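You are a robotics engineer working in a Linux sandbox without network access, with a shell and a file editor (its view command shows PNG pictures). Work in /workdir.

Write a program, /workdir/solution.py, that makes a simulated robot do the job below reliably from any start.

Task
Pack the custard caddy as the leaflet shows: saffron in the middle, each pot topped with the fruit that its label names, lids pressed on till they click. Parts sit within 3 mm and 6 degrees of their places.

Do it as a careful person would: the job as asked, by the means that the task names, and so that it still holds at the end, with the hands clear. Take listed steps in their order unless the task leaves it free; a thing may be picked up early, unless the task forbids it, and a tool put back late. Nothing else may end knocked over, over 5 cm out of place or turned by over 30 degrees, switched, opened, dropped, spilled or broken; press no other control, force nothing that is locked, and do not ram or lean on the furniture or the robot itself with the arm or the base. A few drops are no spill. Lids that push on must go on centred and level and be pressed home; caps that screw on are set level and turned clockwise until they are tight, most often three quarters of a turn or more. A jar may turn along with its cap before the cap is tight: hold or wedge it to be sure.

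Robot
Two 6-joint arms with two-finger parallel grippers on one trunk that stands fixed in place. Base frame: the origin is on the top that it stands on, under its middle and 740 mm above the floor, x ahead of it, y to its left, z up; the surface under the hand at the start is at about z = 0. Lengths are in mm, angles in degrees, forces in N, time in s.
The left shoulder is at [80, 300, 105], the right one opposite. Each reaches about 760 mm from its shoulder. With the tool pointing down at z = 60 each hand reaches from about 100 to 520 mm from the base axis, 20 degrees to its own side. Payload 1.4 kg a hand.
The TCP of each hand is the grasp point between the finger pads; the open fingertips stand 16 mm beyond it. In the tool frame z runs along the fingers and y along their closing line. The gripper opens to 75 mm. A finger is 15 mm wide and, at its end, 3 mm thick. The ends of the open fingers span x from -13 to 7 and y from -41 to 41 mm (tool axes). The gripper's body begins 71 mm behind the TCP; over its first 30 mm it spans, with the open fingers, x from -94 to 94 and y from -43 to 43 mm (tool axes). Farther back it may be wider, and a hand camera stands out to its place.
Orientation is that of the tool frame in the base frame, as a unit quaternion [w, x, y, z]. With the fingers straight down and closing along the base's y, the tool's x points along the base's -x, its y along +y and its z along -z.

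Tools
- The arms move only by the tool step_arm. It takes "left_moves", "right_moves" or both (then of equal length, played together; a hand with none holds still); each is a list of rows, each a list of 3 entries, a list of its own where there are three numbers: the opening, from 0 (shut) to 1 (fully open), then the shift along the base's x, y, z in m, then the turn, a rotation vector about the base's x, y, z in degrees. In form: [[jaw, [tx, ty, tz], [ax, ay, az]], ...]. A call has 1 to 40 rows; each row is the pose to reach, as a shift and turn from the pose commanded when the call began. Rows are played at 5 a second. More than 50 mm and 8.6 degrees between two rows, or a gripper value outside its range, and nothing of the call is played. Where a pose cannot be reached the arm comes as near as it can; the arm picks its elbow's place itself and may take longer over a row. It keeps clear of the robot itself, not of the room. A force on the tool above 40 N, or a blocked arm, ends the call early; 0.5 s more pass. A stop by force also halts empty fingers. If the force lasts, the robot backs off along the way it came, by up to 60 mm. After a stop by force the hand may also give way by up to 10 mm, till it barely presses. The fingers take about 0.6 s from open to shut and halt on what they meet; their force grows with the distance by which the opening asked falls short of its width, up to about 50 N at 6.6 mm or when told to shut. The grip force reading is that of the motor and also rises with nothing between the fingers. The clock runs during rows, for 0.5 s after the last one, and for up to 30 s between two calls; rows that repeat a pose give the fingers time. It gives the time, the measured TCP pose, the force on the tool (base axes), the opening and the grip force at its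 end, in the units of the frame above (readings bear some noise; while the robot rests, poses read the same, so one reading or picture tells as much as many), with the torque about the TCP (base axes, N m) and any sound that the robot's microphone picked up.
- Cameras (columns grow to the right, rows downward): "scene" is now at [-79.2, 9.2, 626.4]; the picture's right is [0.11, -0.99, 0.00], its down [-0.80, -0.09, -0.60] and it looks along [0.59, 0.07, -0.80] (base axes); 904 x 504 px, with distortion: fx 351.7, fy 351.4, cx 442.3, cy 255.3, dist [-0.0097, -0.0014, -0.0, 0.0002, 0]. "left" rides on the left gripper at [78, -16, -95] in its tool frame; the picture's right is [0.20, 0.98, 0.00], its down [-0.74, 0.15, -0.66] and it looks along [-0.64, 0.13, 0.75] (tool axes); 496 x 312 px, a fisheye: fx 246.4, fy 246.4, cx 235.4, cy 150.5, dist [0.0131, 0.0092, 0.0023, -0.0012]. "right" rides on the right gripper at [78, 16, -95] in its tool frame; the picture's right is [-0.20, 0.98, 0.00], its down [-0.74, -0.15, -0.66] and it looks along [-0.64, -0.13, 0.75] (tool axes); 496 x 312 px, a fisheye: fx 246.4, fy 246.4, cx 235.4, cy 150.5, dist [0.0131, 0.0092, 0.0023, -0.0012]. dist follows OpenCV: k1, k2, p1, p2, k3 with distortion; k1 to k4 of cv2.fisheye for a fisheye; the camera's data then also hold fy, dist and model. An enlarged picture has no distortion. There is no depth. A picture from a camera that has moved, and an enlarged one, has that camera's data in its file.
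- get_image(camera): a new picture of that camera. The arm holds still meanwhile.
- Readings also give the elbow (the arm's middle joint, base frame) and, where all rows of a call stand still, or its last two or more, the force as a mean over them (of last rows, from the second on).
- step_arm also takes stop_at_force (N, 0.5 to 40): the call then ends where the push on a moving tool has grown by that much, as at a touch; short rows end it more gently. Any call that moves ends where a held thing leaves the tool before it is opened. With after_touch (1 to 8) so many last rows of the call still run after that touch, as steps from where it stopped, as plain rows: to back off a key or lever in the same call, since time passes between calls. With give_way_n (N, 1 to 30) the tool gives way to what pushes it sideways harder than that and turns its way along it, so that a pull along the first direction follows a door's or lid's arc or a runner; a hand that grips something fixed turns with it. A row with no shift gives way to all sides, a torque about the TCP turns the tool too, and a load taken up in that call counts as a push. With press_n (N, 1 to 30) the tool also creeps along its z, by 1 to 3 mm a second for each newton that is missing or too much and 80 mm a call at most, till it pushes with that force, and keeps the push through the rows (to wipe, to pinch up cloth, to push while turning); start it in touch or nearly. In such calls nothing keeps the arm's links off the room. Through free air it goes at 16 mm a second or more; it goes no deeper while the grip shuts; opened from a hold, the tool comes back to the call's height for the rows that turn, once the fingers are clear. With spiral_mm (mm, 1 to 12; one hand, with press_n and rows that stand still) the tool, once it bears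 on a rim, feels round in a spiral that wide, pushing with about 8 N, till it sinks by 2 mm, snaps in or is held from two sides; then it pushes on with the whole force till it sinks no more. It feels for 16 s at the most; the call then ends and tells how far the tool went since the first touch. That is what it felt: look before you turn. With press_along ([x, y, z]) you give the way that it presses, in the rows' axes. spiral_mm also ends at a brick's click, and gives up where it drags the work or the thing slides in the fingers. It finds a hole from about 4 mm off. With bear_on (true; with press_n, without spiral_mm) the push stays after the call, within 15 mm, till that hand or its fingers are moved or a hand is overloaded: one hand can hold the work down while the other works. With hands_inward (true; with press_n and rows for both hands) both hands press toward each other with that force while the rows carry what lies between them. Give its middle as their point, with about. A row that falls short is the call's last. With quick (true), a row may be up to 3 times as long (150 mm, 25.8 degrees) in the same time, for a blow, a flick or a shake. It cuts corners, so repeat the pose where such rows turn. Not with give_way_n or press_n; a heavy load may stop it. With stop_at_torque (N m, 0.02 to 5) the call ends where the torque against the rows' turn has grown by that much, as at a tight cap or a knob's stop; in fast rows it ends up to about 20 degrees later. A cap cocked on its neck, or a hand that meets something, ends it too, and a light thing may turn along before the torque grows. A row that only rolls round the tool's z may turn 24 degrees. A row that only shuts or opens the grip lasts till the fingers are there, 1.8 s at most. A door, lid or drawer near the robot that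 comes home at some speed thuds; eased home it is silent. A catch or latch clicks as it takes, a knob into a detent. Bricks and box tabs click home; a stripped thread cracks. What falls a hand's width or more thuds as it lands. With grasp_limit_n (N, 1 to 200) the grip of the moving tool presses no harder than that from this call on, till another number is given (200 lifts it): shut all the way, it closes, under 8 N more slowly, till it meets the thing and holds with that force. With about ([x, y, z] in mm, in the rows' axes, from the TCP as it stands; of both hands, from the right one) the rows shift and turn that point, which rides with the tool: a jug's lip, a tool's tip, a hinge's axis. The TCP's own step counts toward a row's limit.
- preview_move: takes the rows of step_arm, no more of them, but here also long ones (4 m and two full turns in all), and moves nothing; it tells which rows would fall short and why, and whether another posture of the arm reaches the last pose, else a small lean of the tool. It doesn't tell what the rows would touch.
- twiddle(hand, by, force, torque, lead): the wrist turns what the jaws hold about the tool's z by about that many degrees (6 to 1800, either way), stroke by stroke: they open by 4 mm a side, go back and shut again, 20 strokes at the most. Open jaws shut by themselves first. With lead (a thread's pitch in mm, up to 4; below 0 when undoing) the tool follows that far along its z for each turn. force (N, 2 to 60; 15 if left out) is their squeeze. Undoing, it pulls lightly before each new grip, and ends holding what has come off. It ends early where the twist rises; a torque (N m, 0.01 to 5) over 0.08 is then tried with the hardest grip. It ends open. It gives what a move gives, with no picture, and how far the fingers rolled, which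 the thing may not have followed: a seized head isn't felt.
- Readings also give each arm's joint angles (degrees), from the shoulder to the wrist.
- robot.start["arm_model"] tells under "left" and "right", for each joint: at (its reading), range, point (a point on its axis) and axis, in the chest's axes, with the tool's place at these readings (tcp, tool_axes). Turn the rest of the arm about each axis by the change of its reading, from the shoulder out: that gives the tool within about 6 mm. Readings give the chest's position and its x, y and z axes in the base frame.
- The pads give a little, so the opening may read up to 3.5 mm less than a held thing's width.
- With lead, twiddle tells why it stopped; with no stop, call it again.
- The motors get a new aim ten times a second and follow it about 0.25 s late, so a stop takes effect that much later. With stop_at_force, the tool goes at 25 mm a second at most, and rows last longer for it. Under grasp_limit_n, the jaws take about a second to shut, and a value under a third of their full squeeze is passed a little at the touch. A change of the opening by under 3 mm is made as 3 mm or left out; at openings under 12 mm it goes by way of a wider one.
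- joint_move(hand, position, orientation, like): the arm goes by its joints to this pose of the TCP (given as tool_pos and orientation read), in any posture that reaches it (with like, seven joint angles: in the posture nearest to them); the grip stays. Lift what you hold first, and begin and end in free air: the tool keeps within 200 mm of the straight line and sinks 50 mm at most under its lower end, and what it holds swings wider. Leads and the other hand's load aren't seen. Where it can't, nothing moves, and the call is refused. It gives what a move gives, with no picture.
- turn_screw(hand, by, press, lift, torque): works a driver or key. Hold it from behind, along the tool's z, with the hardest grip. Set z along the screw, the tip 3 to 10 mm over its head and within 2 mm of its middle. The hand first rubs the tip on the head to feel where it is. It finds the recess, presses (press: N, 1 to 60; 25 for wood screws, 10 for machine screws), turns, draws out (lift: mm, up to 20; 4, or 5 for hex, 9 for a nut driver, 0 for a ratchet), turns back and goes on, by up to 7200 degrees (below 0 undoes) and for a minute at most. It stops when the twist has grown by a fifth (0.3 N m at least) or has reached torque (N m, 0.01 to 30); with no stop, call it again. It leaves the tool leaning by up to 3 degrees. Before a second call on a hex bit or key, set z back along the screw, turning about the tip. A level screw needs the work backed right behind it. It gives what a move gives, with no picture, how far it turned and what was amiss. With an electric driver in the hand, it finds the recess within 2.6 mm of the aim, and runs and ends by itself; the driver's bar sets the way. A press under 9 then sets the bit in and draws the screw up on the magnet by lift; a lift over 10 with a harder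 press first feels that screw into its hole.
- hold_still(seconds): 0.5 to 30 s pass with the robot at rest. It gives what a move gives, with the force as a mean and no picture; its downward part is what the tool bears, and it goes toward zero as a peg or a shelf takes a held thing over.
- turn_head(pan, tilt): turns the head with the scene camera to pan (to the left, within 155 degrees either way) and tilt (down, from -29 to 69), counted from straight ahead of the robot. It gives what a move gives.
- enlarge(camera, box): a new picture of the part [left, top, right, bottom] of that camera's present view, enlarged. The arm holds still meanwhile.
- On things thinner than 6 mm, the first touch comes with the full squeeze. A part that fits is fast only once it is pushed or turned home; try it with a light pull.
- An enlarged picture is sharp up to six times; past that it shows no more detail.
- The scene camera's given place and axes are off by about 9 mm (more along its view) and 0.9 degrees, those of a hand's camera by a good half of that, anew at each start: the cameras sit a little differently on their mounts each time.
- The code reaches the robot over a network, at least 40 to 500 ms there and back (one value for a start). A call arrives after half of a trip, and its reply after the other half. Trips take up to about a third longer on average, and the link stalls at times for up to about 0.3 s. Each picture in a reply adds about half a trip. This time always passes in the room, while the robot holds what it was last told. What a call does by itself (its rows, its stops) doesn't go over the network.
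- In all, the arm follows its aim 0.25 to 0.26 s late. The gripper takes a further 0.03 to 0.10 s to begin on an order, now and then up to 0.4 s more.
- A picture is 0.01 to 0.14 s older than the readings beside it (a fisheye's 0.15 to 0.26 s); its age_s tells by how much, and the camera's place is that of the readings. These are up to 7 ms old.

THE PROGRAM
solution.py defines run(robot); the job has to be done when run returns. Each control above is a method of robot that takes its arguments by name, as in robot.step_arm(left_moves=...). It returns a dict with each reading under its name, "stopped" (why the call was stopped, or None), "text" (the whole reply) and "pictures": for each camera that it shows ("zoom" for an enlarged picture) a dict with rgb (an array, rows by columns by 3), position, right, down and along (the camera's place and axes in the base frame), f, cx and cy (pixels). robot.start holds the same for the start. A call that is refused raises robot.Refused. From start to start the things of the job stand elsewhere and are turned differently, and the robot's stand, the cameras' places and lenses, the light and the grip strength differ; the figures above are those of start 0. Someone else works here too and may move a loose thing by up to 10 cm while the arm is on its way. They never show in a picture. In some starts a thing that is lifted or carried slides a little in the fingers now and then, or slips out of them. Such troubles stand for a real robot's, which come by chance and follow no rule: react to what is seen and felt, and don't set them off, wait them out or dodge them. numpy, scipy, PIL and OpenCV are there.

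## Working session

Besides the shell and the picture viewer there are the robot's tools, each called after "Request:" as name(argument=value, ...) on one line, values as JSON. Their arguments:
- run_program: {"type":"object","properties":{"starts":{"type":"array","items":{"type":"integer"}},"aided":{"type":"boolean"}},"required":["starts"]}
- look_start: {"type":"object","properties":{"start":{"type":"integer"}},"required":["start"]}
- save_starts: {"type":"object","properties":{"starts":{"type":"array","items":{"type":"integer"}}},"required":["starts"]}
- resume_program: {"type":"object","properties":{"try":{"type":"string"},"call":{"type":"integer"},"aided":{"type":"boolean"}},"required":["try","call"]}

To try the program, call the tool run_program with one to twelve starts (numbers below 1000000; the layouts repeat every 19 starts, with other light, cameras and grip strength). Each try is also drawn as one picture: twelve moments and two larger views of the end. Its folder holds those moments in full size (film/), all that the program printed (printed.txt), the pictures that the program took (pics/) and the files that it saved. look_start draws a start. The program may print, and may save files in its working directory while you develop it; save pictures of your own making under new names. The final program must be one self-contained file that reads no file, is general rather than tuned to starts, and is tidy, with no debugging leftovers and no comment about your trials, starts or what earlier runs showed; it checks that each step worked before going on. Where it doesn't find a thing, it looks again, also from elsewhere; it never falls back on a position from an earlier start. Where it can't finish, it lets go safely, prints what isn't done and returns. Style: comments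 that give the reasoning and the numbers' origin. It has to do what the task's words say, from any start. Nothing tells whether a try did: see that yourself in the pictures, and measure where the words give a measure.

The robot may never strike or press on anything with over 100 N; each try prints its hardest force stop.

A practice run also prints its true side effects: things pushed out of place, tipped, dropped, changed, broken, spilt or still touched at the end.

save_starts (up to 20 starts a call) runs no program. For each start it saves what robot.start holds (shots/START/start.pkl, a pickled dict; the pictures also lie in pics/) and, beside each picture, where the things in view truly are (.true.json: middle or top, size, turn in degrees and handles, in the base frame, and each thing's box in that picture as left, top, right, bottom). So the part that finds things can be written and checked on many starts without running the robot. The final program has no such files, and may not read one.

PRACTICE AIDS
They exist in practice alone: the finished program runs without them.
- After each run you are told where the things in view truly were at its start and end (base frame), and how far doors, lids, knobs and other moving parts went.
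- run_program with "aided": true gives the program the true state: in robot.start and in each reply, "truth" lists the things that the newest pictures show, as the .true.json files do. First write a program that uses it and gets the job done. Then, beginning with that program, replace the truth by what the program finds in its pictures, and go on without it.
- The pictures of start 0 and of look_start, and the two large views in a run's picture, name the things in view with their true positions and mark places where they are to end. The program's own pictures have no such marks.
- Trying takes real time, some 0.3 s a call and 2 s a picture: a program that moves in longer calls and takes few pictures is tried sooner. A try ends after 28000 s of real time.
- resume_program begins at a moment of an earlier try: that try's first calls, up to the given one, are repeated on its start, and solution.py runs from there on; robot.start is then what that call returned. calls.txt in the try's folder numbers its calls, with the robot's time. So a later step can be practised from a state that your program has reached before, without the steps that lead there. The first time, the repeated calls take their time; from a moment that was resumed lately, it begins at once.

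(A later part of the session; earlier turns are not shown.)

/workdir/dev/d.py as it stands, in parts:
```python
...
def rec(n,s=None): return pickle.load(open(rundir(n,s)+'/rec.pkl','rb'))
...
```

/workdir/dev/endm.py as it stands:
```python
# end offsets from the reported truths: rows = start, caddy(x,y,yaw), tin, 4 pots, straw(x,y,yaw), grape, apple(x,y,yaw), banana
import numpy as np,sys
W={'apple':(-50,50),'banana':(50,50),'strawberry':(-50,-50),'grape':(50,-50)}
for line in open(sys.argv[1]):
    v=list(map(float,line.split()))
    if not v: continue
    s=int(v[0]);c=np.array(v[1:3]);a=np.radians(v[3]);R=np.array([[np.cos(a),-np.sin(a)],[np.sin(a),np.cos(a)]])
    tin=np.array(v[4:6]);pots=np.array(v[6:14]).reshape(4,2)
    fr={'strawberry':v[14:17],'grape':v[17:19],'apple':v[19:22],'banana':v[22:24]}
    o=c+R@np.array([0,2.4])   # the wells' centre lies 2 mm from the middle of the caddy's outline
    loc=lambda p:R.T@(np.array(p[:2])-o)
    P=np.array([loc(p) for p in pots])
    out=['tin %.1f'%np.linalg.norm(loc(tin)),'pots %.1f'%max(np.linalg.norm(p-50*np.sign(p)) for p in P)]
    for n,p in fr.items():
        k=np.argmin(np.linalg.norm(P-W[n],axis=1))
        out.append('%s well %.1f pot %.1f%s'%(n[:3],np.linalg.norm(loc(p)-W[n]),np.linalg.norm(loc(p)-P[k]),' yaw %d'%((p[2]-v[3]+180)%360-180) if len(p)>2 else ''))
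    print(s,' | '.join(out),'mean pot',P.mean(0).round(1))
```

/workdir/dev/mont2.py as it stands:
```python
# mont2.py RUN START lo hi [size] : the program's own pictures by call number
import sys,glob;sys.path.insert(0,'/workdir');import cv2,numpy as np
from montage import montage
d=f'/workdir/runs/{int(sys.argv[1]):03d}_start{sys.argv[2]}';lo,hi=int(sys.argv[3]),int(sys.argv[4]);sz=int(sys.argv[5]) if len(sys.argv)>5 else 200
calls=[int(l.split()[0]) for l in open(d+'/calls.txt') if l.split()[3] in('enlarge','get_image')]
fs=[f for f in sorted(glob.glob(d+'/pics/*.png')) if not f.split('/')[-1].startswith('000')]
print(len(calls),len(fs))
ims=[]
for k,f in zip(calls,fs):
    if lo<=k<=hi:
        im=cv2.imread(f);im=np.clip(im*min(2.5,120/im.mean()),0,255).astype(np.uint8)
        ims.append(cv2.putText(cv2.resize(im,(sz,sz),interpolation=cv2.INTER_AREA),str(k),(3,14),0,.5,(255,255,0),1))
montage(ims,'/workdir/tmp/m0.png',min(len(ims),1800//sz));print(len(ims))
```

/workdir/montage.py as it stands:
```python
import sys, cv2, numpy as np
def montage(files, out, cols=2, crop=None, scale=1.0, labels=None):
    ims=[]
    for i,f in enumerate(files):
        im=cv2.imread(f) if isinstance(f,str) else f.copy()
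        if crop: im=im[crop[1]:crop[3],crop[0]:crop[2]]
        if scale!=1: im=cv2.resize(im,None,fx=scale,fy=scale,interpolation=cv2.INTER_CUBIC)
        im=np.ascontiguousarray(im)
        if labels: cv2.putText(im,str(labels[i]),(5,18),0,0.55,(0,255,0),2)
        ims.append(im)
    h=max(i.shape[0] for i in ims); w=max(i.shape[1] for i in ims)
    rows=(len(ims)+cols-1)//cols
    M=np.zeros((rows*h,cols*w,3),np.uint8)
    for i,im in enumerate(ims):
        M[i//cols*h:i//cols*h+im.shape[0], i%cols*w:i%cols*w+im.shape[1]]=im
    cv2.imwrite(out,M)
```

Request:
run_program(starts=[407,408,409,410,411,412,413,414,415,416,417,418], aided=false)

```text
start 407: the program ran to its end; ended at 871 s after 512 calls; force stops 0; side effects: none; picture: runs/078_start407/film.png
truly, at the start (base frame, mm): custard caddy middle [363.0, -29.0, 15.0], turned 1.0 degrees; saffron tin middle [509.0, 297.0, 20.0], turned -161.0 degrees; custard pot middle [447.0, 157.0, 37.0], turned 18.0 degrees; custard pot middle [318.0, 254.0, 37.0], turned 87.0 degrees; custard pot middle [286.0, 382.0, 37.0], turned -11.0 degrees; custard pot middle [418.0, 249.0, 37.0], turned 87.0 degrees; ripe strawberry middle [288.0, -235.0, 24.0], turned 90.0 degrees; seedless grape middle [500.0, -413.0, 11.0], turned 84.0 degrees; apple piece middle [413.0, -386.0, 21.0], turned -88.0 degrees; banana slice middle [234.0, 219.0, 13.0], turned -95.0 degrees; dome lid middle [318.0, -321.0, 32.0], turned 90.0 degrees; dome lid middle [287.0, -420.0, 32.0], turned 175.0 degrees; dome lid middle [395.0, -315.0, 32.0], turned 7.0 degrees; dome lid middle [202.0, -189.0, 22.0], turned -160.0 degrees; pot board middle [368.0, 256.0, 5.0], turned -93.0 degrees; lid board middle [368.0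, -325.0, 5.0], turned -90.0 degrees
truly, at the end (base frame, mm): custard caddy middle [363.0, -29.0, 15.0], turned 1.0 degrees; saffron tin middle [364.0, -27.0, 31.0], turned 149.0 degrees; custard pot middle [313.0, 24.0, 38.0], turned 3.0 degrees; custard pot middle [412.0, 24.0, 38.0], turned 98.0 degrees; custard pot middle [313.0, -77.0, 38.0], turned -80.0 degrees; custard pot middle [413.0, -76.0, 38.0], turned 57.0 degrees; ripe strawberry middle [314.0, -78.0, 69.0], turned -1.0 degrees; seedless grape middle [413.0, -76.0, 66.0], turned 128.0 degrees; apple piece middle [313.0, 24.0, 66.0], turned 0.0 degrees; banana slice middle [413.0, 24.0, 63.0], turned -22.0 degrees; dome lid middle [313.0, 24.0, 80.0], turned 108.0 degrees; dome lid middle [413.0, 24.0, 80.0], turned -99.0 degrees; dome lid middle [413.0, -76.0, 79.0], turned -7.0 degrees; dome lid middle [313.0, -77.0, 80.0], turned -129.0 degrees; lid board middle [368.0, -325.0, 5.0], turned -90.0 degrees; pot board middle [368.0, 256.0, 5.0], turned -93.0 degrees
Starting afresh: the pot slipped in the fingers.
Starting afresh: the pot slipped in the fingers.
Starting afresh: the pot slipped in the fingers.
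Starting afresh: the pot slipped in the fingers.
The caddy is packed.

start 408: the program ran to its end; ended at 1055 s after 515 calls; force stops 0; side effects: none; picture: runs/078_start408/film.png
truly, at the start (base frame, mm): custard caddy middle [339.0, 13.0, 15.0], turned -90.0 degrees; saffron tin middle [512.0, 404.0, 24.0], turned 45.0 degrees; custard pot middle [299.0, 411.0, 37.0], turned -40.0 degrees; custard pot middle [316.0, 276.0, 37.0], turned 83.0 degrees; custard pot middle [220.0, 318.0, 27.0], turned -143.0 degrees; custard pot middle [415.0, 264.0, 37.0], turned 83.0 degrees; ripe strawberry middle [288.0, -185.0, 24.0], turned 90.0 degrees; seedless grape middle [520.0, -265.0, 11.0], turned -58.0 degrees; apple piece middle [238.0, -250.0, 17.0], turned 59.0 degrees; banana slice middle [288.0, -133.0, 13.0], turned 29.0 degrees; dome lid middle [318.0, -271.0, 32.0], turned 90.0 degrees; dome lid middle [369.0, -451.0, 22.0], turned -117.0 degrees; dome lid middle [424.0, -232.0, 32.0], turned -3.0 degrees; dome lid middle [468.0, -384.0, 32.0], turned -151.0 degrees; pot board middle [366.0, 274.0, 5.0], turned -97.0 degrees; lid board middle [368.0, -275.0, 5.0], turned -90.0 degrees
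truly, at the end (base frame, mm): custard caddy middle [339.0, 13.0, 15.0], turned -90.0 degrees; saffron tin middle [341.0, 12.0, 31.0], turned -29.0 degrees; custard pot middle [391.0, -37.0, 38.0], turned -130.0 degrees; custard pot middle [292.0, -37.0, 38.0], turned 83.0 degrees; custard pot middle [292.0, 63.0, 38.0], turned 91.0 degrees; custard pot middle [391.0, 64.0, 38.0], turned 97.0 degrees; ripe strawberry middle [291.0, 62.0, 69.0], turned -87.0 degrees; seedless grape middle [292.0, -38.0, 66.0], turned 65.0 degrees; apple piece middle [392.0, 63.0, 66.0], turned -90.0 degrees; banana slice middle [392.0, -38.0, 63.0], turned -35.0 degrees; dome lid middle [292.0, 63.0, 79.0], turned 99.0 degrees; dome lid middle [391.0, -37.0, 79.0], turned -128.0 degrees; dome lid middle [391.0, 64.0, 79.0], turned 32.0 degrees; dome lid middle [292.0, -37.0, 79.0], turned -137.0 degrees; lid board middle [368.0, -275.0, 5.0], turned -90.0 degrees; pot board middle [366.0, 274.0, 5.0], turned -97.0 degrees
Starting afresh: the pot isn't where it was.
The caddy is packed.

start 409: the program ran to its end; ended at 773 s after 462 calls; force stops 0; side effects: none; picture: runs/078_start409/film.png
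truly, at the start (base frame, mm): custard caddy middle [334.0, 102.0, 15.0], turned -89.0 degrees; saffron tin middle [271.0, 307.0, 30.0], turned -114.0 degrees; custard pot middle [220.0, 404.0, 27.0], turned -126.0 degrees; custard pot middle [319.0, 380.0, 37.0], turned 85.0 degrees; custard pot middle [415.0, 527.0, 32.0], turned -121.0 degrees; custard pot middle [426.0, 399.0, 37.0], turned 22.0 degrees; ripe strawberry middle [191.0, -17.0, 14.0], turned -44.0 degrees; seedless grape middle [387.0, -65.0, 11.0], turned -41.0 degrees; apple piece middle [247.0, -123.0, 16.0], turned 59.0 degrees; banana slice middle [243.0, 513.0, 8.0], turned -12.0 degrees; dome lid middle [329.0, -184.0, 32.0], turned 84.0 degrees; dome lid middle [287.0, -366.0, 26.0], turned 55.0 degrees; dome lid middle [422.0, -270.0, 32.0], turned -55.0 degrees; dome lid middle [434.0, -384.0, 22.0], turned -138.0 degrees; lemon wedge middle [361.0, 287.0, 20.0], turned 170.0 degrees; pot board middle [369.0, 379.0, 5.0], turned -95.0 degrees
truly, at the end (base frame, mm): custard caddy middle [334.0, 102.0, 15.0], turned -89.0 degrees; saffron tin middle [336.0, 102.0, 31.0], turned 68.0 degrees; custard pot middle [386.0, 153.0, 38.0], turned -110.0 degrees; custard pot middle [387.0, 52.0, 38.0], turned -138.0 degrees; custard pot middle [286.0, 152.0, 38.0], turned 127.0 degrees; custard pot middle [288.0, 52.0, 38.0], turned 159.0 degrees; ripe strawberry middle [287.0, 151.0, 69.0], turned -91.0 degrees; seedless grape middle [287.0, 50.0, 66.0], turned -72.0 degrees; apple piece middle [385.0, 153.0, 66.0], turned -89.0 degrees; banana slice middle [388.0, 52.0, 63.0], turned 59.0 degrees; dome lid middle [286.0, 152.0, 79.0], turned 91.0 degrees; dome lid middle [386.0, 153.0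, 79.0], turned -158.0 degrees; dome lid middle [387.0, 52.0, 79.0], turned -63.0 degrees; dome lid middle [288.0, 52.0, 80.0], turned -127.0 degrees; lemon wedge middle [361.0, 287.0, 20.0], turned 170.0 degrees; pot board middle [369.0, 379.0, 5.0], turned -95.0 degrees
The caddy is packed.

start 410: the program ran to its end; ended at 841 s after 483 calls; force stops 0; side effects: none; picture: runs/078_start410/film.png
truly, at the start (base frame, mm): custard caddy middle [367.0, 0.0, 15.0], turned -90.0 degrees; saffron tin middle [458.0, 384.0, 30.0], turned -99.0 degrees; custard pot middle [535.0, 261.0, 27.0], turned 66.0 degrees; custard pot middle [312.0, 290.0, 37.0], turned -174.0 degrees; custard pot middle [227.0, 160.0, 32.0], turned -63.0 degrees; custard pot middle [418.0, 271.0, 37.0], turned 90.0 degrees; ripe strawberry middle [225.0, -89.0, 14.0], turned 18.0 degrees; seedless grape middle [468.0, -125.0, 11.0], turned 169.0 degrees; apple piece middle [431.0, -427.0, 11.0], turned 94.0 degrees; banana slice middle [218.0, 271.0, 8.0], turned 165.0 degrees; dome lid middle [318.0, -271.0, 32.0], turned 90.0 degrees; dome lid middle [517.0, -346.0, 26.0], turned -54.0 degrees; dome lid middle [395.0, -314.0, 32.0], turned 81.0 degrees; dome lid middle [238.0, -424.0, 26.0], turned 61.0 degrees; pot board middle [368.0, 275.0, 5.0], turned -90.0 degrees; lid board middle [368.0, -275.0, 5.0], turned -90.0 degrees
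truly, at the end (base frame, mm): custard caddy middle [368.0, 0.0, 15.0], turned -90.0 degrees; saffron tin middle [369.0, 0.0, 31.0], turned -174.0 degrees; custard pot middle [320.0, 50.0, 38.0], turned 3.0 degrees; custard pot middle [420.0, 49.0, 38.0], turned -115.0 degrees; custard pot middle [420.0, -50.0, 38.0], turned -108.0 degrees; custard pot middle [320.0, -50.0, 38.0], turned 69.0 degrees; ripe strawberry middle [319.0, 50.0, 69.0], turned -93.0 degrees; seedless grape middle [319.0, -51.0, 66.0], turned 118.0 degrees; apple piece middle [421.0, 50.0, 66.0], turned -89.0 degrees; banana slice middle [420.0, -51.0, 63.0], turned 70.0 degrees; dome lid middle [320.0, -50.0, 79.0], turned 75.0 degrees; dome lid middle [420.0, 49.0, 79.0], turned -11.0 degrees; dome lid middle [320.0, 50.0, 79.0], turned -160.0 degrees; dome lid middle [420.0, -50.0, 79.0], turned -74.0 degrees; lid board middle [368.0, -275.0, 5.0], turned -90.0 degrees; pot board middle [368.0, 275.0, 5.0], turned -90.0 degrees
The caddy is packed.

start 411: the program ran to its end; ended at 852 s after 493 calls; force stops 0; side effects: none; picture: runs/078_start411/film.png
truly, at the start (base frame, mm): custard caddy middle [337.0, 98.0, 15.0], turned -103.0 degrees; saffron tin middle [473.0, 261.0, 30.0], turned -128.0 degrees; custard pot middle [307.0, 522.0, 33.0], turned -45.0 degrees; custard pot middle [318.0, 371.0, 37.0], turned 90.0 degrees; custard pot middle [226.0, 388.0, 32.0], turned -6.0 degrees; custard pot middle [420.0, 390.0, 37.0], turned -13.0 degrees; ripe strawberry middle [210.0, -131.0, 14.0], turned 102.0 degrees; seedless grape middle [367.0, -87.0, 21.0], turned 163.0 degrees; apple piece middle [416.0, -273.0, 21.0], turned 21.0 degrees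; banana slice middle [214.0, 320.0, 8.0], turned 124.0 degrees; dome lid middle [340.0, -189.0, 32.0], turned -61.0 degrees; dome lid middle [342.0, -320.0, 29.0], turned 130.0 degrees; dome lid middle [422.0, -170.0, 32.0], turned 93.0 degrees; dome lid middle [509.0, -248.0, 29.0], turned 157.0 degrees; lemon wedge middle [368.0, 283.0, 20.0], turned 175.0 degrees; pot board middle [368.0, 375.0, 5.0], turned -90.0 degrees
truly, at the end (base frame, mm): custard caddy middle [337.0, 98.0, 15.0], turned -103.0 degrees; saffron tin middle [339.0, 98.0, 31.0], turned -166.0 degrees; custard pot middle [302.0, 158.0, 38.0], turned -144.0 degrees; custard pot middle [376.0, 38.0, 38.0], turned 77.0 degrees; custard pot middle [400.0, 135.0, 38.0], turned 91.0 degrees; custard pot middle [279.0, 60.0, 38.0], turned -121.0 degrees; ripe strawberry middle [301.0, 157.0, 69.0], turned -105.0 degrees; seedless grape middle [280.0, 59.0, 66.0], turned -118.0 degrees; apple piece middle [399.0, 136.0, 66.0], turned -103.0 degrees; banana slice middle [377.0, 37.0, 63.0], turned 36.0 degrees; dome lid middle [376.0, 38.0, 79.0], turned -76.0 degrees; dome lid middle [302.0, 158.0, 79.0], turned -104.0 degrees; dome lid middle [279.0, 60.0, 79.0], turned 111.0 degrees; dome lid middle [400.0, 135.0, 79.0], turned -151.0 degrees; pot board middle [368.0, 375.0, 5.0], turned -90.0 degrees; lemon wedge middle [368.0, 282.0, 20.0], turned 175.0 degrees
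The caddy is packed.

start 412: the program ran to its end; ended at 1007 s after 503 calls; force stops 0; side effects: none; picture: runs/078_start412/film.png
truly, at the start (base frame, mm): custard caddy middle [334.0, 35.0, 15.0], turned -96.0 degrees; saffron tin middle [219.0, 225.0, 18.0], turned -82.0 degrees; custard pot middle [323.0, 462.0, 27.0], turned 44.0 degrees; custard pot middle [318.0, 298.0, 37.0], turned 95.0 degrees; custard pot middle [223.0, 332.0, 32.0], turned -24.0 degrees; custard pot middle [400.0, 302.0, 37.0], turned 118.0 degrees; ripe strawberry middle [205.0, -207.0, 14.0], turned -137.0 degrees; seedless grape middle [479.0, -129.0, 11.0], turned 33.0 degrees; apple piece middle [192.0, -135.0, 11.0], turned 126.0 degrees; banana slice middle [449.0, 371.0, 18.0], turned 93.0 degrees; dome lid middle [318.0, -271.0, 32.0], turned 90.0 degrees; dome lid middle [325.0, -437.0, 22.0], turned 93.0 degrees; dome lid middle [418.0, -271.0, 32.0], turned 90.0 degrees; dome lid middle [479.0, -420.0, 27.0], turned 173.0 degrees; pot board middle [368.0, 305.0, 5.0], turned -85.0 degrees; lid board middle [368.0, -275.0, 5.0], turned -90.0 degrees
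truly, at the end (base frame, mm): custard caddy middle [335.0, 34.0, 15.0], turned -96.0 degrees; saffron tin middle [337.0, 34.0, 31.0], turned 15.0 degrees; custard pot middle [381.0, -21.0, 38.0], turned -78.0 degrees; custard pot middle [281.0, -9.0, 38.0], turned 72.0 degrees; custard pot middle [292.0, 90.0, 38.0], turned -125.0 degrees; custard pot middle [392.0, 79.0, 38.0], turned 116.0 degrees; ripe strawberry middle [293.0, 90.0, 69.0], turned -94.0 degrees; seedless grape middle [282.0, -9.0, 66.0], turned 29.0 degrees; apple piece middle [391.0, 78.0, 66.0], turned -96.0 degrees; banana slice middle [381.0, -22.0, 63.0], turned -4.0 degrees; dome lid middle [292.0, 90.0, 79.0], turned 103.0 degrees; dome lid middle [281.0, -9.0, 80.0], turned 70.0 degrees; dome lid middle [381.0, -21.0, 79.0], turned 68.0 degrees; dome lid middle [392.0, 79.0, 79.0], turned -74.0 degrees; lid board middle [368.0, -275.0, 5.0], turned -90.0 degrees; pot board middle [368.0, 305.0, 5.0], turned -85.0 degrees
The caddy is packed.

start 413: the program ran to its end; ended at 827 s after 475 calls; force stops 0; side effects: none; picture: runs/078_start413/film.png
truly, at the start (base frame, mm): custard caddy middle [346.0, 10.0, 15.0], turned -72.0 degrees; saffron tin middle [370.0, 455.0, 20.0], turned 173.0 degrees; custard pot middle [274.0, 222.0, 37.0], turned 91.0 degrees; custard pot middle [318.0, 303.0, 37.0], turned 90.0 degrees; custard pot middle [526.0, 277.0, 27.0], turned -12.0 degrees; custard pot middle [418.0, 303.0, 37.0], turned 90.0 degrees; ripe strawberry middle [202.0, -156.0, 14.0], turned -143.0 degrees; seedless grape middle [401.0, -371.0, 21.0], turned -175.0 degrees; apple piece middle [512.0, -365.0, 11.0], turned -176.0 degrees; banana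 slice middle [460.0, 158.0, 14.0], turned 176.0 degrees; dome lid middle [325.0, -278.0, 32.0], turned -76.0 degrees; dome lid middle [521.0, -270.0, 22.0], turned -143.0 degrees; dome lid middle [412.0, -279.0, 32.0], turned 84.0 degrees; dome lid middle [372.0, -452.0, 22.0], turned 40.0 degrees; pot board middle [368.0, 307.0, 5.0], turned -90.0 degrees; lid board middle [363.0, -271.0, 5.0], turned -91.0 degrees
truly, at the end (base frame, mm): custard caddy middle [346.0, 10.0, 15.0], turned -72.0 degrees; saffron tin middle [349.0, 11.0, 31.0], turned 126.0 degrees; custard pot middle [316.0, -53.0, 38.0], turned 93.0 degrees; custard pot middle [381.0, 73.0, 38.0], turned 108.0 degrees; custard pot middle [286.0, 42.0, 38.0], turned -20.0 degrees; custard pot middle [411.0, -22.0, 38.0], turned 77.0 degrees; ripe strawberry middle [287.0, 43.0, 69.0], turned -73.0 degrees; seedless grape middle [318.0, -53.0, 66.0], turned -129.0 degrees; apple piece middle [381.0, 73.0, 66.0], turned -73.0 degrees; banana slice middle [412.0, -23.0, 63.0], turned 129.0 degrees; dome lid middle [381.0, 73.0, 79.0], turned -23.0 degrees; dome lid middle [316.0, -53.0, 79.0], turned -148.0 degrees; dome lid middle [411.0, -22.0, 79.0], turned 67.0 degrees; dome lid middle [286.0, 42.0, 79.0], turned 50.0 degrees; pot board middle [368.0, 307.0, 5.0], turned -90.0 degrees; lid board middle [363.0, -271.0, 5.0], turned -91.0 degrees
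The caddy is packed.

start 414: the program ran to its end; ended at 911 s after 516 calls; force stops 0; side effects: none; picture: runs/078_start414/film.png
truly, at the start (base frame, mm): custard caddy middle [335.0, -2.0, 15.0], turned -98.0 degrees; saffron tin middle [224.0, 179.0, 20.0], turned 83.0 degrees; custard pot middle [276.0, 440.0, 27.0], turned -172.0 degrees; custard pot middle [318.0, 271.0, 37.0], turned 90.0 degrees; custard pot middle [506.0, 282.0, 32.0], turned -33.0 degrees; custard pot middle [399.0, 268.0, 37.0], turned 116.0 degrees; ripe strawberry middle [210.0, -202.0, 14.0], turned 138.0 degrees; seedless grape middle [451.0, -350.0, 21.0], turned -53.0 degrees; apple piece middle [502.0, -389.0, 15.0], turned -103.0 degrees; banana slice middle [261.0, 272.0, 18.0], turned 102.0 degrees; dome lid middle [328.0, -249.0, 32.0], turned -87.0 degrees; dome lid middle [383.0, -414.0, 30.0], turned -5.0 degrees; dome lid middle [418.0, -271.0, 32.0], turned 90.0 degrees; dome lid middle [525.0, -293.0, 22.0], turned 17.0 degrees; pot board middle [368.0, 275.0, 5.0], turned -90.0 degrees; lid board middle [368.0, -275.0, 5.0], turned -90.0 degrees
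truly, at the end (base frame, mm): custard caddy middle [335.0, -2.0, 15.0], turned -98.0 degrees; saffron tin middle [336.0, -2.0, 31.0], turned 140.0 degrees; custard pot middle [379.0, -59.0, 38.0], turned 74.0 degrees; custard pot middle [280.0, -45.0, 38.0], turned -178.0 degrees; custard pot middle [294.0, 54.0, 38.0], turned -64.0 degrees; custard pot middle [393.0, 41.0, 38.0], turned 118.0 degrees; ripe strawberry middle [295.0, 53.0, 69.0], turned -98.0 degrees; seedless grape middle [280.0, -46.0, 66.0], turned 18.0 degrees; apple piece middle [392.0, 40.0, 66.0], turned -98.0 degrees; banana slice middle [380.0, -59.0, 63.0], turned 38.0 degrees; dome lid middle [294.0, 54.0, 79.0], turned -74.0 degrees; dome lid middle [393.0, 41.0, 80.0], turned 119.0 degrees; dome lid middle [379.0, -59.0, 79.0], turned 67.0 degrees; dome lid middle [280.0, -45.0, 79.0], turned 80.0 degrees; pot board middle [368.0, 275.0, 5.0], turned -90.0 degrees; lid board middle [368.0, -275.0, 5.0], turned -90.0 degrees
Starting afresh: the lid isn't where it was.
The caddy is packed.

start 415: the program ran to its end; ended at 849 s after 524 calls; force stops 0; side effects: none; picture: runs/078_start415/film.png
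truly, at the start (base frame, mm): custard caddy middle [314.0, -109.0, 15.0], turned 177.0 degrees; saffron tin middle [454.0, 66.0, 30.0], turned -88.0 degrees; custard pot middle [414.0, 321.0, 27.0], turned 153.0 degrees; custard pot middle [320.0, 148.0, 37.0], turned 92.0 degrees; custard pot middle [512.0, 186.0, 32.0], turned 150.0 degrees; custard pot middle [417.0, 199.0, 37.0], turned 166.0 degrees; ripe strawberry middle [288.0, -285.0, 24.0], turned 90.0 degrees; seedless grape middle [218.0, -378.0, 11.0], turned -25.0 degrees; apple piece middle [235.0, -320.0, 16.0], turned -92.0 degrees; banana slice middle [235.0, 258.0, 14.0], turned 75.0 degrees; dome lid middle [318.0, -371.0, 32.0], turned 90.0 degrees; dome lid middle [354.0, -551.0, 22.0], turned -101.0 degrees; dome lid middle [418.0, -371.0, 32.0], turned 90.0 degrees; dome lid middle [354.0, -444.0, 32.0], turned -179.0 degrees; lid board middle [368.0, -375.0, 5.0], turned -90.0 degrees; pot board middle [370.0, 154.0, 5.0], turned -88.0 degrees
truly, at the end (base frame, mm): custard caddy middle [314.0, -109.0, 15.0], turned 177.0 degrees; saffron tin middle [313.0, -112.0, 31.0], turned -141.0 degrees; custard pot middle [366.0, -65.0, 38.0], turned 150.0 degrees; custard pot middle [361.0, -165.0, 38.0], turned 84.0 degrees; custard pot middle [267.0, -58.0, 38.0], turned 97.0 degrees; custard pot middle [261.0, -159.0, 38.0], turned 88.0 degrees; ripe strawberry middle [366.0, -66.0, 69.0], turned 175.0 degrees; seedless grape middle [268.0, -59.0, 66.0], turned -159.0 degrees; apple piece middle [361.0, -163.0, 66.0], turned 177.0 degrees; banana slice middle [261.0, -159.0, 63.0], turned -111.0 degrees; dome lid middle [366.0, -65.0, 79.0], turned 157.0 degrees; dome lid middle [261.0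, -159.0, 80.0], turned -60.0 degrees; dome lid middle [267.0, -58.0, 79.0], turned 132.0 degrees; dome lid middle [361.0, -165.0, 79.0], turned 172.0 degrees; lid board middle [368.0, -375.0, 5.0], turned -90.0 degrees; pot board middle [370.0, 154.0, 5.0], turned -88.0 degrees
The caddy is packed.

start 416: the program ran to its end; ended at 779 s after 451 calls; force stops 0; side effects: none; picture: runs/078_start416/film.png
truly, at the start (base frame, mm): custard caddy middle [317.0, 0.0, 15.0], turned -90.0 degrees; saffron tin middle [214.0, 129.0, 25.0], turned 175.0 degrees; custard pot middle [483.0, 284.0, 27.0], turned -61.0 degrees; custard pot middle [268.0, 271.0, 37.0], turned 90.0 degrees; custard pot middle [355.0, 416.0, 34.0], turned 64.0 degrees; custard pot middle [361.0, 320.0, 37.0], turned 13.0 degrees; ripe strawberry middle [164.0, -107.0, 14.0], turned 43.0 degrees; seedless grape middle [221.0, -129.0, 11.0], turned -79.0 degrees; apple piece middle [171.0, -162.0, 11.0], turned 165.0 degrees; banana slice middle [265.0, 400.0, 18.0], turned -91.0 degrees; dome lid middle [268.0, -271.0, 32.0], turned 90.0 degrees; dome lid middle [285.0, -399.0, 32.0], turned -61.0 degrees; dome lid middle [368.0, -271.0, 32.0], turned 90.0 degrees; dome lid middle [371.0, -160.0, 32.0], turned -90.0 degrees; pot board middle [318.0, 275.0, 5.0], turned -90.0 degrees; lid board middle [318.0, -275.0, 5.0], turned -90.0 degrees
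truly, at the end (base frame, mm): custard caddy middle [318.0, 0.0, 15.0], turned -90.0 degrees; saffron tin middle [320.0, 1.0, 31.0], turned -121.0 degrees; custard pot middle [270.0, 50.0, 38.0], turned -132.0 degrees; custard pot middle [270.0, -49.0, 38.0], turned -31.0 degrees; custard pot middle [370.0, 50.0, 38.0], turned -66.0 degrees; custard pot middle [370.0, -49.0, 38.0], turned -52.0 degrees; ripe strawberry middle [270.0, 49.0, 69.0], turned -92.0 degrees; seedless grape middle [269.0, -50.0, 66.0], turned -94.0 degrees; apple piece middle [369.0, 50.0, 66.0], turned -89.0 degrees; banana slice middle [369.0, -51.0, 63.0], turned -83.0 degrees; dome lid middle [270.0, -49.0, 79.0], turned 109.0 degrees; dome lid middle [270.0, 50.0, 79.0], turned -46.0 degrees; dome lid middle [370.0, -50.0, 80.0], turned 65.0 degrees; dome lid middle [370.0, 50.0, 80.0], turned -145.0 degrees; pot board middle [318.0, 275.0, 5.0], turned -90.0 degrees; lid board middle [318.0, -275.0, 5.0], turned -90.0 degrees
The caddy is packed.

start 417: the program ran to its end; ended at 1257 s after 746 calls; force stops 0; side effects: none; picture: runs/078_start417/film.png
truly, at the start (base frame, mm): custard caddy middle [349.0, 67.0, 15.0], turned 180.0 degrees; saffron tin middle [398.0, 233.0, 30.0], turned -90.0 degrees; custard pot middle [384.0, 471.0, 33.0], turned 86.0 degrees; custard pot middle [258.0, 311.0, 37.0], turned 45.0 degrees; custard pot middle [268.0, 501.0, 27.0], turned 80.0 degrees; custard pot middle [368.0, 321.0, 37.0], turned 90.0 degrees; ripe strawberry middle [147.0, -161.0, 14.0], turned -19.0 degrees; seedless grape middle [207.0, -81.0, 21.0], turned 168.0 degrees; apple piece middle [201.0, -140.0, 21.0], turned 101.0 degrees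; dome lid middle [264.0, -221.0, 32.0], turned -8.0 degrees; dome lid middle [234.0, -308.0, 32.0], turned -55.0 degrees; dome lid middle [366.0, -201.0, 32.0], turned 89.0 degrees; dome lid middle [350.0, -102.0, 32.0], turned -131.0 degrees; pot board middle [318.0, 325.0, 5.0], turned -90.0 degrees; lemon wedge middle [318.0, 233.0, 20.0], turned 175.0 degrees; lid board middle [315.0, -204.0, 5.0], turned -91.0 degrees
truly, at the end (base frame, mm): custard caddy middle [349.0, 67.0, 15.0], turned 180.0 degrees; saffron tin middle [350.0, 64.0, 31.0], turned -149.0 degrees; custard pot middle [299.0, 114.0, 38.0], turned -19.0 degrees; custard pot middle [299.0, 15.0, 38.0], turned 175.0 degrees; custard pot middle [400.0, 114.0, 38.0], turned -154.0 degrees; custard pot middle [399.0, 15.0, 38.0], turned 96.0 degrees; ripe strawberry middle [399.0, 114.0, 68.0], turned -8.0 degrees; seedless grape middle [300.0, 114.0, 66.0], turned 173.0 degrees; apple piece middle [400.0, 14.0, 66.0], turned -178.0 degrees; banana slice middle [299.0, 14.0, 63.0], turned 132.0 degrees; dome lid middle [399.0, 15.0, 79.0], turned -23.0 degrees; dome lid middle [299.0, 15.0, 79.0], turned -45.0 degrees; dome lid middle [299.0, 114.0, 79.0], turned 164.0 degrees; dome lid middle [400.0, 114.0, 79.0], turned -66.0 degrees; pot board middle [318.0, 325.0, 5.0], turned -90.0 degrees; lemon wedge middle [318.0, 232.0, 20.0], turned 175.0 degrees
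Starting afresh: the strawberry slipped in the fingers.
Starting afresh: something is in the fingers' way at the lid.
The caddy is packed.

start 418: the program ran to its end; ended at 1030 s after 515 calls; force stops 0; side effects: none; picture: runs/078_start418/film.png
truly, at the start (base frame, mm): custard caddy middle [363.0, 12.0, 15.0], turned -98.0 degrees; saffron tin middle [507.0, 365.0, 24.0], turned 95.0 degrees; custard pot middle [252.0, 399.0, 37.0], turned -126.0 degrees; custard pot middle [318.0, 271.0, 37.0], turned 90.0 degrees; custard pot middle [428.0, 454.0, 27.0], turned 8.0 degrees; custard pot middle [418.0, 271.0, 37.0], turned 90.0 degrees; ripe strawberry middle [203.0, -130.0, 14.0], turned 112.0 degrees; seedless grape middle [500.0, -259.0, 11.0], turned -29.0 degrees; apple piece middle [344.0, -179.0, 21.0], turned 54.0 degrees; banana slice middle [239.0, 218.0, 14.0], turned 165.0 degrees; dome lid middle [345.0, -267.0, 32.0], turned -3.0 degrees; dome lid middle [298.0, -455.0, 22.0], turned 41.0 degrees; dome lid middle [418.0, -261.0, 32.0], turned 89.0 degrees; dome lid middle [420.0, -441.0, 22.0], turned 89.0 degrees; pot board middle [368.0, 275.0, 5.0], turned -90.0 degrees; lid board middle [368.0, -264.0, 5.0], turned -91.0 degrees
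truly, at the end (base frame, mm): custard caddy middle [363.0, 12.0, 15.0], turned -98.0 degrees; saffron tin middle [365.0, 11.0, 31.0], turned 54.0 degrees; custard pot middle [308.0, -31.0, 38.0], turned 2.0 degrees; custard pot middle [422.0, 54.0, 38.0], turned -8.0 degrees; custard pot middle [322.0, 69.0, 38.0], turned -80.0 degrees; custard pot middle [407.0, -45.0, 38.0], turned 92.0 degrees; ripe strawberry middle [323.0, 69.0, 69.0], turned -101.0 degrees; seedless grape middle [308.0, -31.0, 66.0], turned 34.0 degrees; apple piece middle [424.0, 53.0, 66.0], turned -98.0 degrees; banana slice middle [407.0, -46.0, 63.0], turned -124.0 degrees; dome lid middle [407.0, -45.0, 79.0], turned -25.0 degrees; dome lid middle [422.0, 54.0, 79.0], turned 103.0 degrees; dome lid middle [322.0, 69.0, 80.0], turned 101.0 degrees; dome lid middle [308.0, -31.0, 79.0], turned 107.0 degrees; pot board middle [368.0, 275.0, 5.0], turned -90.0 degrees; lid board middle [369.0, -264.0, 5.0], turned -91.0 degrees
Starting afresh: something is in the fingers' way at the grape.
The caddy is packed.
```

```bash
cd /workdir
sed -i 's/np.array(\[0,2.0\])/np.array([0,2.4])/' dev/endm.py
cat > tmp/e078.txt <<'EOF'
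407 363 -29 1  364 -27  313 24 412 24 313 -77 413 -76  314 -78 -1  413 -76  313 24 0  413 24
408 339 13 -90  341 12  391 -37 292 -37 292 63 391 64  291 62 -87  292 -38  392 63 -90  392 -38
409 334 102 -89  336 102  386 153 387 52 286 152 288 52  287 151 -91  287 50  385 153 -89  388 52
410 368 0 -90  369 0  320 50 420 49 420 -50 320 -50  319 50 -93  319 -51  421 50 -89  420 -51
411 337 98 -103  339 98  302 158 376 38 400 135 279 60  301 157 -105  280 59  399 136 -103  377 37
412 335 34 -96  337 34  381 -21 281 -9 292 90 392 79  293 90 -94  282 -9  391 78 -96  381 -22
413 346 10 -72  349 11  316 -53 381 73 286 42 411 -22  287 43 -73  318 -53  381 73 -73  412 -23
414 335 -2 -98  336 -2  379 -59 280 -45 294 54 393 41  295 53 -98  280 -46  392 40 -98  380 -59
415 314 -109 177  313 -112  366 -65 361 -165 267 -58 261 -159  366 -66 175  268 -59  361 -163 177  261 -159
416 318 0 -90  320 1  270 50 270 -49 370 50 370 -49  270 49 -92  269 -50  369 50 -89  369 -51
417 349 67 180  350 64  299 114 299 15 400 114 399 15  399 114 -8  300 114  400 14 -178  299 14
418 363 12 -98  365 11  308 -31 422 54 322 69 407 -45  323 69 -101  308 -31  424 53 -98  407 -46
EOF
python3 dev/endm.py tmp/e078.txt | cut -c1-175; python3 - <<EOF
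L=[l.split() for l in open('runs/078_start417/calls.txt')]
run=0
for l in L:
    if l[3]=='enlarge': run+=1
    else:
        if run>=8: print('survey ends at call',l[0],l[1],end='; ')
        run=0
EOF
```

```text
407 tin 1.1 | pots 1.7 | str well 0.6 pot 1.4 yaw -2 | gra well 0.9 pot 0.0 | app well 1.7 pot 0.0 yaw -1 | ban well 1.0 pot 1.0 mean pot [-0.2  0.4]
408 tin 1.1 | pots 1.1 | str well 1.1 pot 1.4 yaw 3 | gra well 1.2 pot 1.0 | app well 0.6 pot 1.4 yaw 0 | ban well 1.2 pot 1.4 mean pot [-0.2  0.1]
409 tin 0.4 | pots 1.1 | str well 1.5 pot 1.4 yaw -2 | gra well 1.2 pot 2.2 | app well 0.5 pot 1.0 yaw 0 | ban well 1.2 pot 1.0 mean pot [-0.2  0.4]
410 tin 1.4 | pots 1.1 | str well 1.4 pot 1.0 yaw -3 | gra well 1.7 pot 1.4 | app well 0.6 pot 1.4 yaw 1 | ban well 1.1 pot 1.0 mean pot [ 0.2 -0.4]
411 tin 0.6 | pots 1.0 | str well 1.0 pot 1.4 yaw -2 | gra well 1.2 pot 1.4 | app well 1.1 pot 1.4 yaw 0 | ban well 0.5 pot 1.4 mean pot [-0.3 -0.2]
412 tin 0.5 | pots 2.3 | str well 1.3 pot 1.0 yaw 2 | gra well 1.8 pot 1.0 | app well 1.4 pot 1.4 yaw 0 | ban well 1.2 pot 1.0 mean pot [-0.9 -1. ]
413 tin 0.8 | pots 1.1 | str well 1.7 pot 1.4 yaw -1 | gra well 2.0 pot 2.0 | app well 1.0 pot 0.0 yaw -1 | ban well 1.8 pot 1.4 mean pot [ 0.8 -0. ]
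414 tin 1.4 | pots 1.2 | str well 1.2 pot 1.4 yaw 0 | gra well 1.4 pot 1.0 | app well 1.9 pot 1.4 yaw 0 | ban well 0.2 pot 1.0 mean pot [ 0.  -0.9]
415 tin 1.1 | pots 1.1 | str well 2.0 pot 1.0 yaw -2 | gra well 1.4 pot 1.4 | app well 1.0 pot 2.0 yaw 0 | ban well 0.4 pot 0.0 mean pot [0.1 0.4]
416 tin 1.1 | pots 1.1 | str well 1.1 pot 1.0 yaw -2 | gra well 1.4 pot 1.4 | app well 1.4 pot 1.0 yaw 1 | ban well 1.7 pot 2.2 mean pot [-0.5 -0.4]
417 tin 1.2 | pots 1.2 | str well 0.6 pot 1.0 yaw 172 | gra well 1.2 pot 1.0 | app well 1.2 pot 1.4 yaw 2 | ban well 0.6 pot 1.0 mean pot [-0.2  0.1]
418 tin 0.8 | pots 1.2 | str well 0.9 pot 1.0 yaw -3 | gra well 0.9 pot 0.0 | app well 2.5 pot 2.2 yaw 0 | ban well 1.5 pot 1.0 mean pot [ 0.  -0.6]
survey ends at call 17 26.3; survey ends at call 234 428.0; survey ends at call 581 974.5; 
```

```bash
cd /workdir/dev && python3 mont2.py 78 417 195 420 150
```

```text
286 286
94
```

View /workdir/tmp/m0.png

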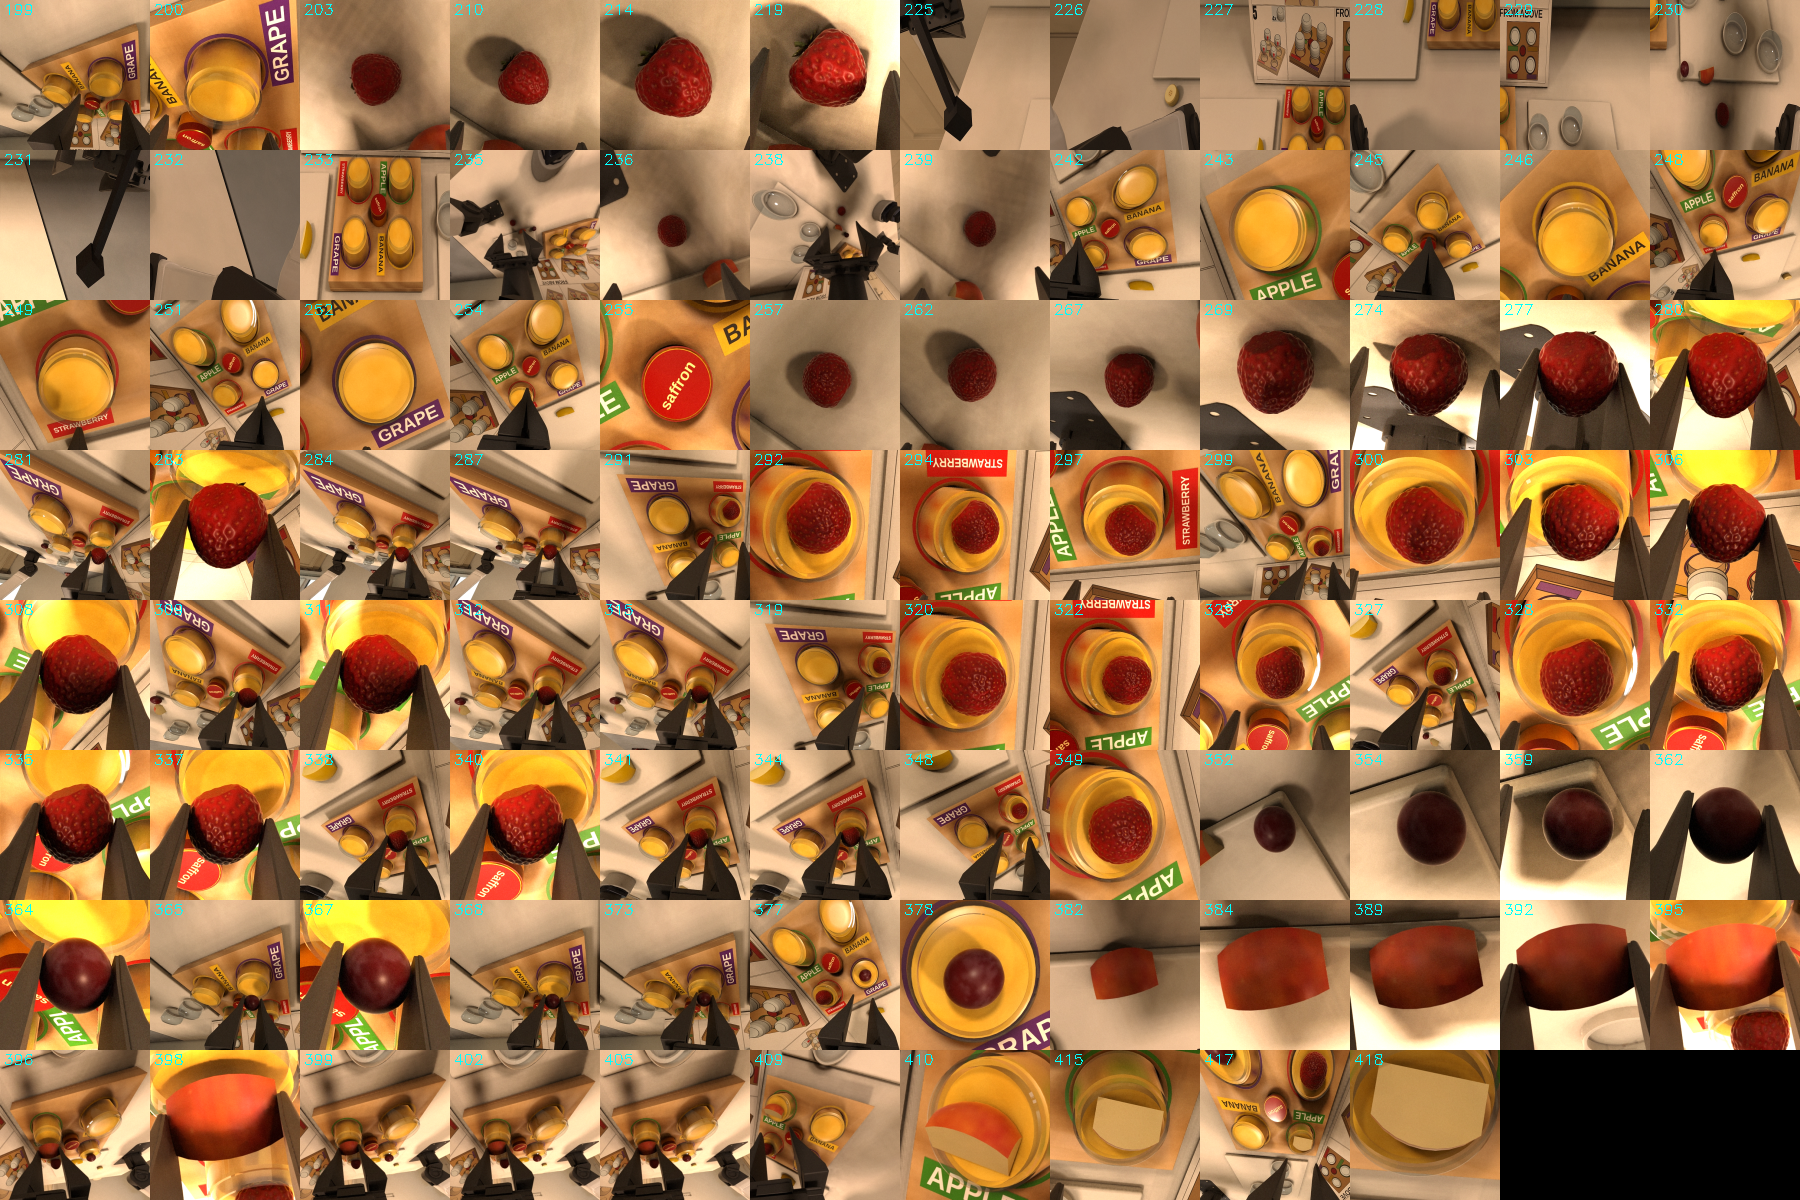

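```bash
cd /workdir/dev && cat rp.py d.py | head -70; cat drops.py flip.py; cat > sroll.py <<'EOF'
from rp import *
import glob,os
for d in sorted(glob.glob('/workdir/runs/0[3-7]*_start*')):
    if not os.path.exists(d+'/rec.pkl'): continue
    n,s=int(os.path.basename(d)[:3]),int(d.split('start')[1])
    try: r=rec(n,s)
    except Exception: continue
    seq=[]
    for k,(name,kw,q) in enumerate(r['log'],1):
        for x in q.get('truth') or []:
            if 'strawberry' in x['name'] and x.get('tilt',0)>12:
                key=(tuple(x['centre']),x['yaw'],x['tilt'])
                if seq and seq[-1][0]==key: seq[-1][2]+=1
                else: seq.append([key,k,1])
    seq=[(k,key[0][2],key[1],key[2],c) for key,k,c in seq if c>=6]
    if seq: print(n,s,seq[:6],flush=True)
EOF
timeout 400 python3 sroll.py
```

```text
from d import *
import sol
PARTS={p.name:p for p in (POT,LID,TIN,BANANA,GRAPE,STRAWBERRY,APPLE,LEMON)}
def entries(n,s,tag=None,name=None):
    d=rundir(n,s);r=pickle.load(open(d+'/rec.pkl','rb'));out=[];off=next(p['n']-i-1 for i,l in enumerate(r['log']) for p in l[2]['pictures'].values())
    for t,k,nm,e in r['L']:
        if (tag is None or t in tag) and (name is None or nm==name):
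            v=mkview(d,k,e['camera'],e['f'],e['centre']);v.hidden=np.unpackbits(e['hidden'])[:v.hidden.size].reshape(v.hidden.shape).copy()
            out.append(dict(e,tag=t,n=k,name=nm,view=v,reply=r['log'][k-1-off][2]))
    return out,r
def st(A,B):
    s=step_between(A,B);return '%s %s'%(s[:3].round(1),(s[3:]/DEG).round(1))
SH={x.name:x for x in (POT,LID,TIN,BANANA,GRAPE,STRAWBERRY,APPLE,LEMON,Board,Leaflet,Post,Plate,Caddy)}
class FakeRobot:
    Refused=KeyError
    def __init__(s,start): s.start=start
def job_at(n,s,k):
    d=pickle.load(open(rundir(n,s)+'/state_%04d.pkl'%k,'rb'));j=Job(FakeRobot(d['start']));f=lambda L:[Thing(SH[n],T) for n,T in L]
    j.caddy=Thing(Caddy,d['caddy']);j.fixed=f(d['fixed']);j.loose=f(d['loose']);j.packed={(SH[p],w):Thing(SH[p],T) for p,w,T in d['packed']}
    for a,(e,lead,jaw,c) in zip(j.arms,d['arms']): a.model=ArmModel(a.side,a.model.given_mount,e);a.lead,a.jaw,a.calibrated=lead,jaw,c
    return j
import os;os.environ['OMP_NUM_THREADS']=os.environ['OPENBLAS_NUM_THREADS']='1'
import sys,pickle,glob,time,json
sys.path[:0]=['/workdir/dev','/workdir']
from sol import *
from montage import montage
np.set_printoptions(suppress=True,linewidth=170,precision=3)
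def rundir(n,s=None): return sorted(glob.glob(f'/workdir/runs/{n:03d}_start{"*" if s is None else s}'))[0]
def rec(n,s=None): return pickle.load(open(rundir(n,s)+'/rec.pkl','rb'))
import functools
@functools.lru_cache(None)
def picmap(d):
    log=pickle.load(open(d+'/rec.pkl','rb'))['log'];ns=[p['n'] for l in log for p in l[2]['pictures'].values()]
    fs=[f for f in sorted(glob.glob(d+'/pics/*.png'),key=lambda f:int(f.split('/')[-1].split('_')[0])) if '/000_' not in f]
    if len(fs)!=len(ns): print('picmap',len(fs),len(ns));fs=fs[-len(ns):]
    return dict(zip(ns,fs))
def rgb(d,n): return cv2.imread(picmap(d)[n])[...,::-1].copy()
def mkview(d,n,camera,f,centre,hidden=None):
    v=View({'rgb':rgb(d,n),'f':f,'cx':centre[0],'cy':centre[1]},camera)
    if hidden is not None: v.hidden=hidden.copy()
    return v
def draw(v,shape=None,T=None,scale=1,col=(0,255,0),im=None,gain=1):
    if im is None:
        im=cv2.resize(np.clip(v.rgb[...,::-1]*float(gain),0,255).astype(np.uint8),None,fx=scale,fy=scale,interpolation=cv2.INTER_AREA if scale<1 else cv2.INTER_CUBIC)
    if shape is not None:
        rows=shape.edges(place_of(inv(T),v.eye));W=place_of(T,rows[:,:3]);P=v.project(W);ok=v.shows(W)
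        for p,o in zip((P+.5)*scale-.5,ok):
            if abs(p).max()<5000: cv2.circle(im,(int(p[0]*8),int(p[1]*8)),8,col if o else (255,0,0),-1,cv2.LINE_AA,3)
    return im

import os as _os
_seed=int(_os.getcwd().split('start')[-1].split('_')[0]);_rng=np.random.default_rng(_seed)
_DROP=sorted([int(_rng.integers(0,5)),int(_rng.integers(1,5)),int(_rng.integers(5,9)),int(_rng.integers(5,9)),int(_rng.integers(9,13)),int(_rng.integers(9,13))])
_go=Job.go
def _go2(self,arm,joints):
    if arm.load and _DROP and len(self.packed)>=_DROP[0]:
        held=arm.load.thing;points=np.vstack([hand_points(max(arm.jaw,arm.opening),arm.model.mount),place_of(arm.load.grasp,held.shape.solid.cloud)])
        path=way_between(arm.model,arm.q,joints,points,self.around(held))
        mids=place_of(inv(self.caddy.pose)@arm.model.tool_at(path)@arm.load.grasp,held.shape.solid.middle)
        over=Caddy.solid.beside(mids)
        if over[-1]<1 and over[0]>1:
            d=(np.r_[0,norm(np.diff(mids[:,:2],axis=0))]+1e-3)*np.where(over<25,2.5,1);k=_rng.choice(len(d),p=d/d.sum());_DROP.pop(0)
            arm.follow(path[:k+1],CARRY_PACE);arm.set_jaw(arm.opening+12);log('DROP',held.shape.name,mids[k].round());arm.opening=0
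            self.check(arm,True)
    _go(self,arm,joints)
Job.go=_go2

import os as _os
_seed=int(_os.getcwd().split('start')[-1].split('_')[0]);_sd=[0]
_sot=seeds_on_top
def seeds_on_top(view,T):
    if _seed%19 in (4,6,14) or _sd[0]>=2: return _sot(view,T)
    a,b=_sot(view,T),_sot(view,turned_over(T))
    return turned_over(a) if a[:3,2]@b[:3,2]>0 else T
_setd=Job.set_down
def _setd2(self,arm,goal):
    if arm.load.thing.shape is BANANA: _sd[0]+=1
    _setd(self,arm,goal)
Job.set_down=_setd2
31 209 [(306, 13.0, 19.0, 149, 27), (361, 68.0, -25.0, 149, 19), (391, 68.0, -60.0, 149, 281)]
37 232 [(340, 13.0, -168.0, 112, 46), (392, 13.0, -121.0, 123, 8), (416, 68.0, 42.0, 123, 349)]
37 234 [(881, 14.0, -75.0, 50, 36), (930, 69.0, 45.0, 50, 15), (957, 69.0, 54.0, 50, 310)]
37 235 [(609, 68.0, -169.0, 37, 571)]
68 320 [(605, 71.0, -131.0, 53, 58), (674, 71.0, -131.0, 58, 279)]
68 325 [(417, 13.0, 66.0, 123, 52), (507, 68.0, -56.0, 110, 20), (546, 68.0, -71.0, 110, 20), (578, 68.0, -59.0, 110, 290)]
68 326 [(337, 43.0, 4.0, 63, 56), (406, 69.0, 137.0, 66, 19), (444, 69.0, 127.0, 66, 512), (956, 69.0, 127.0, 66, 282)]
76 385 [(744, 69.0, 1.0, 49, 52), (817, 69.0, 1.0, 50, 19), (851, 69.0, 16.0, 50, 19), (889, 69.0, 13.0, 50, 144)]
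```

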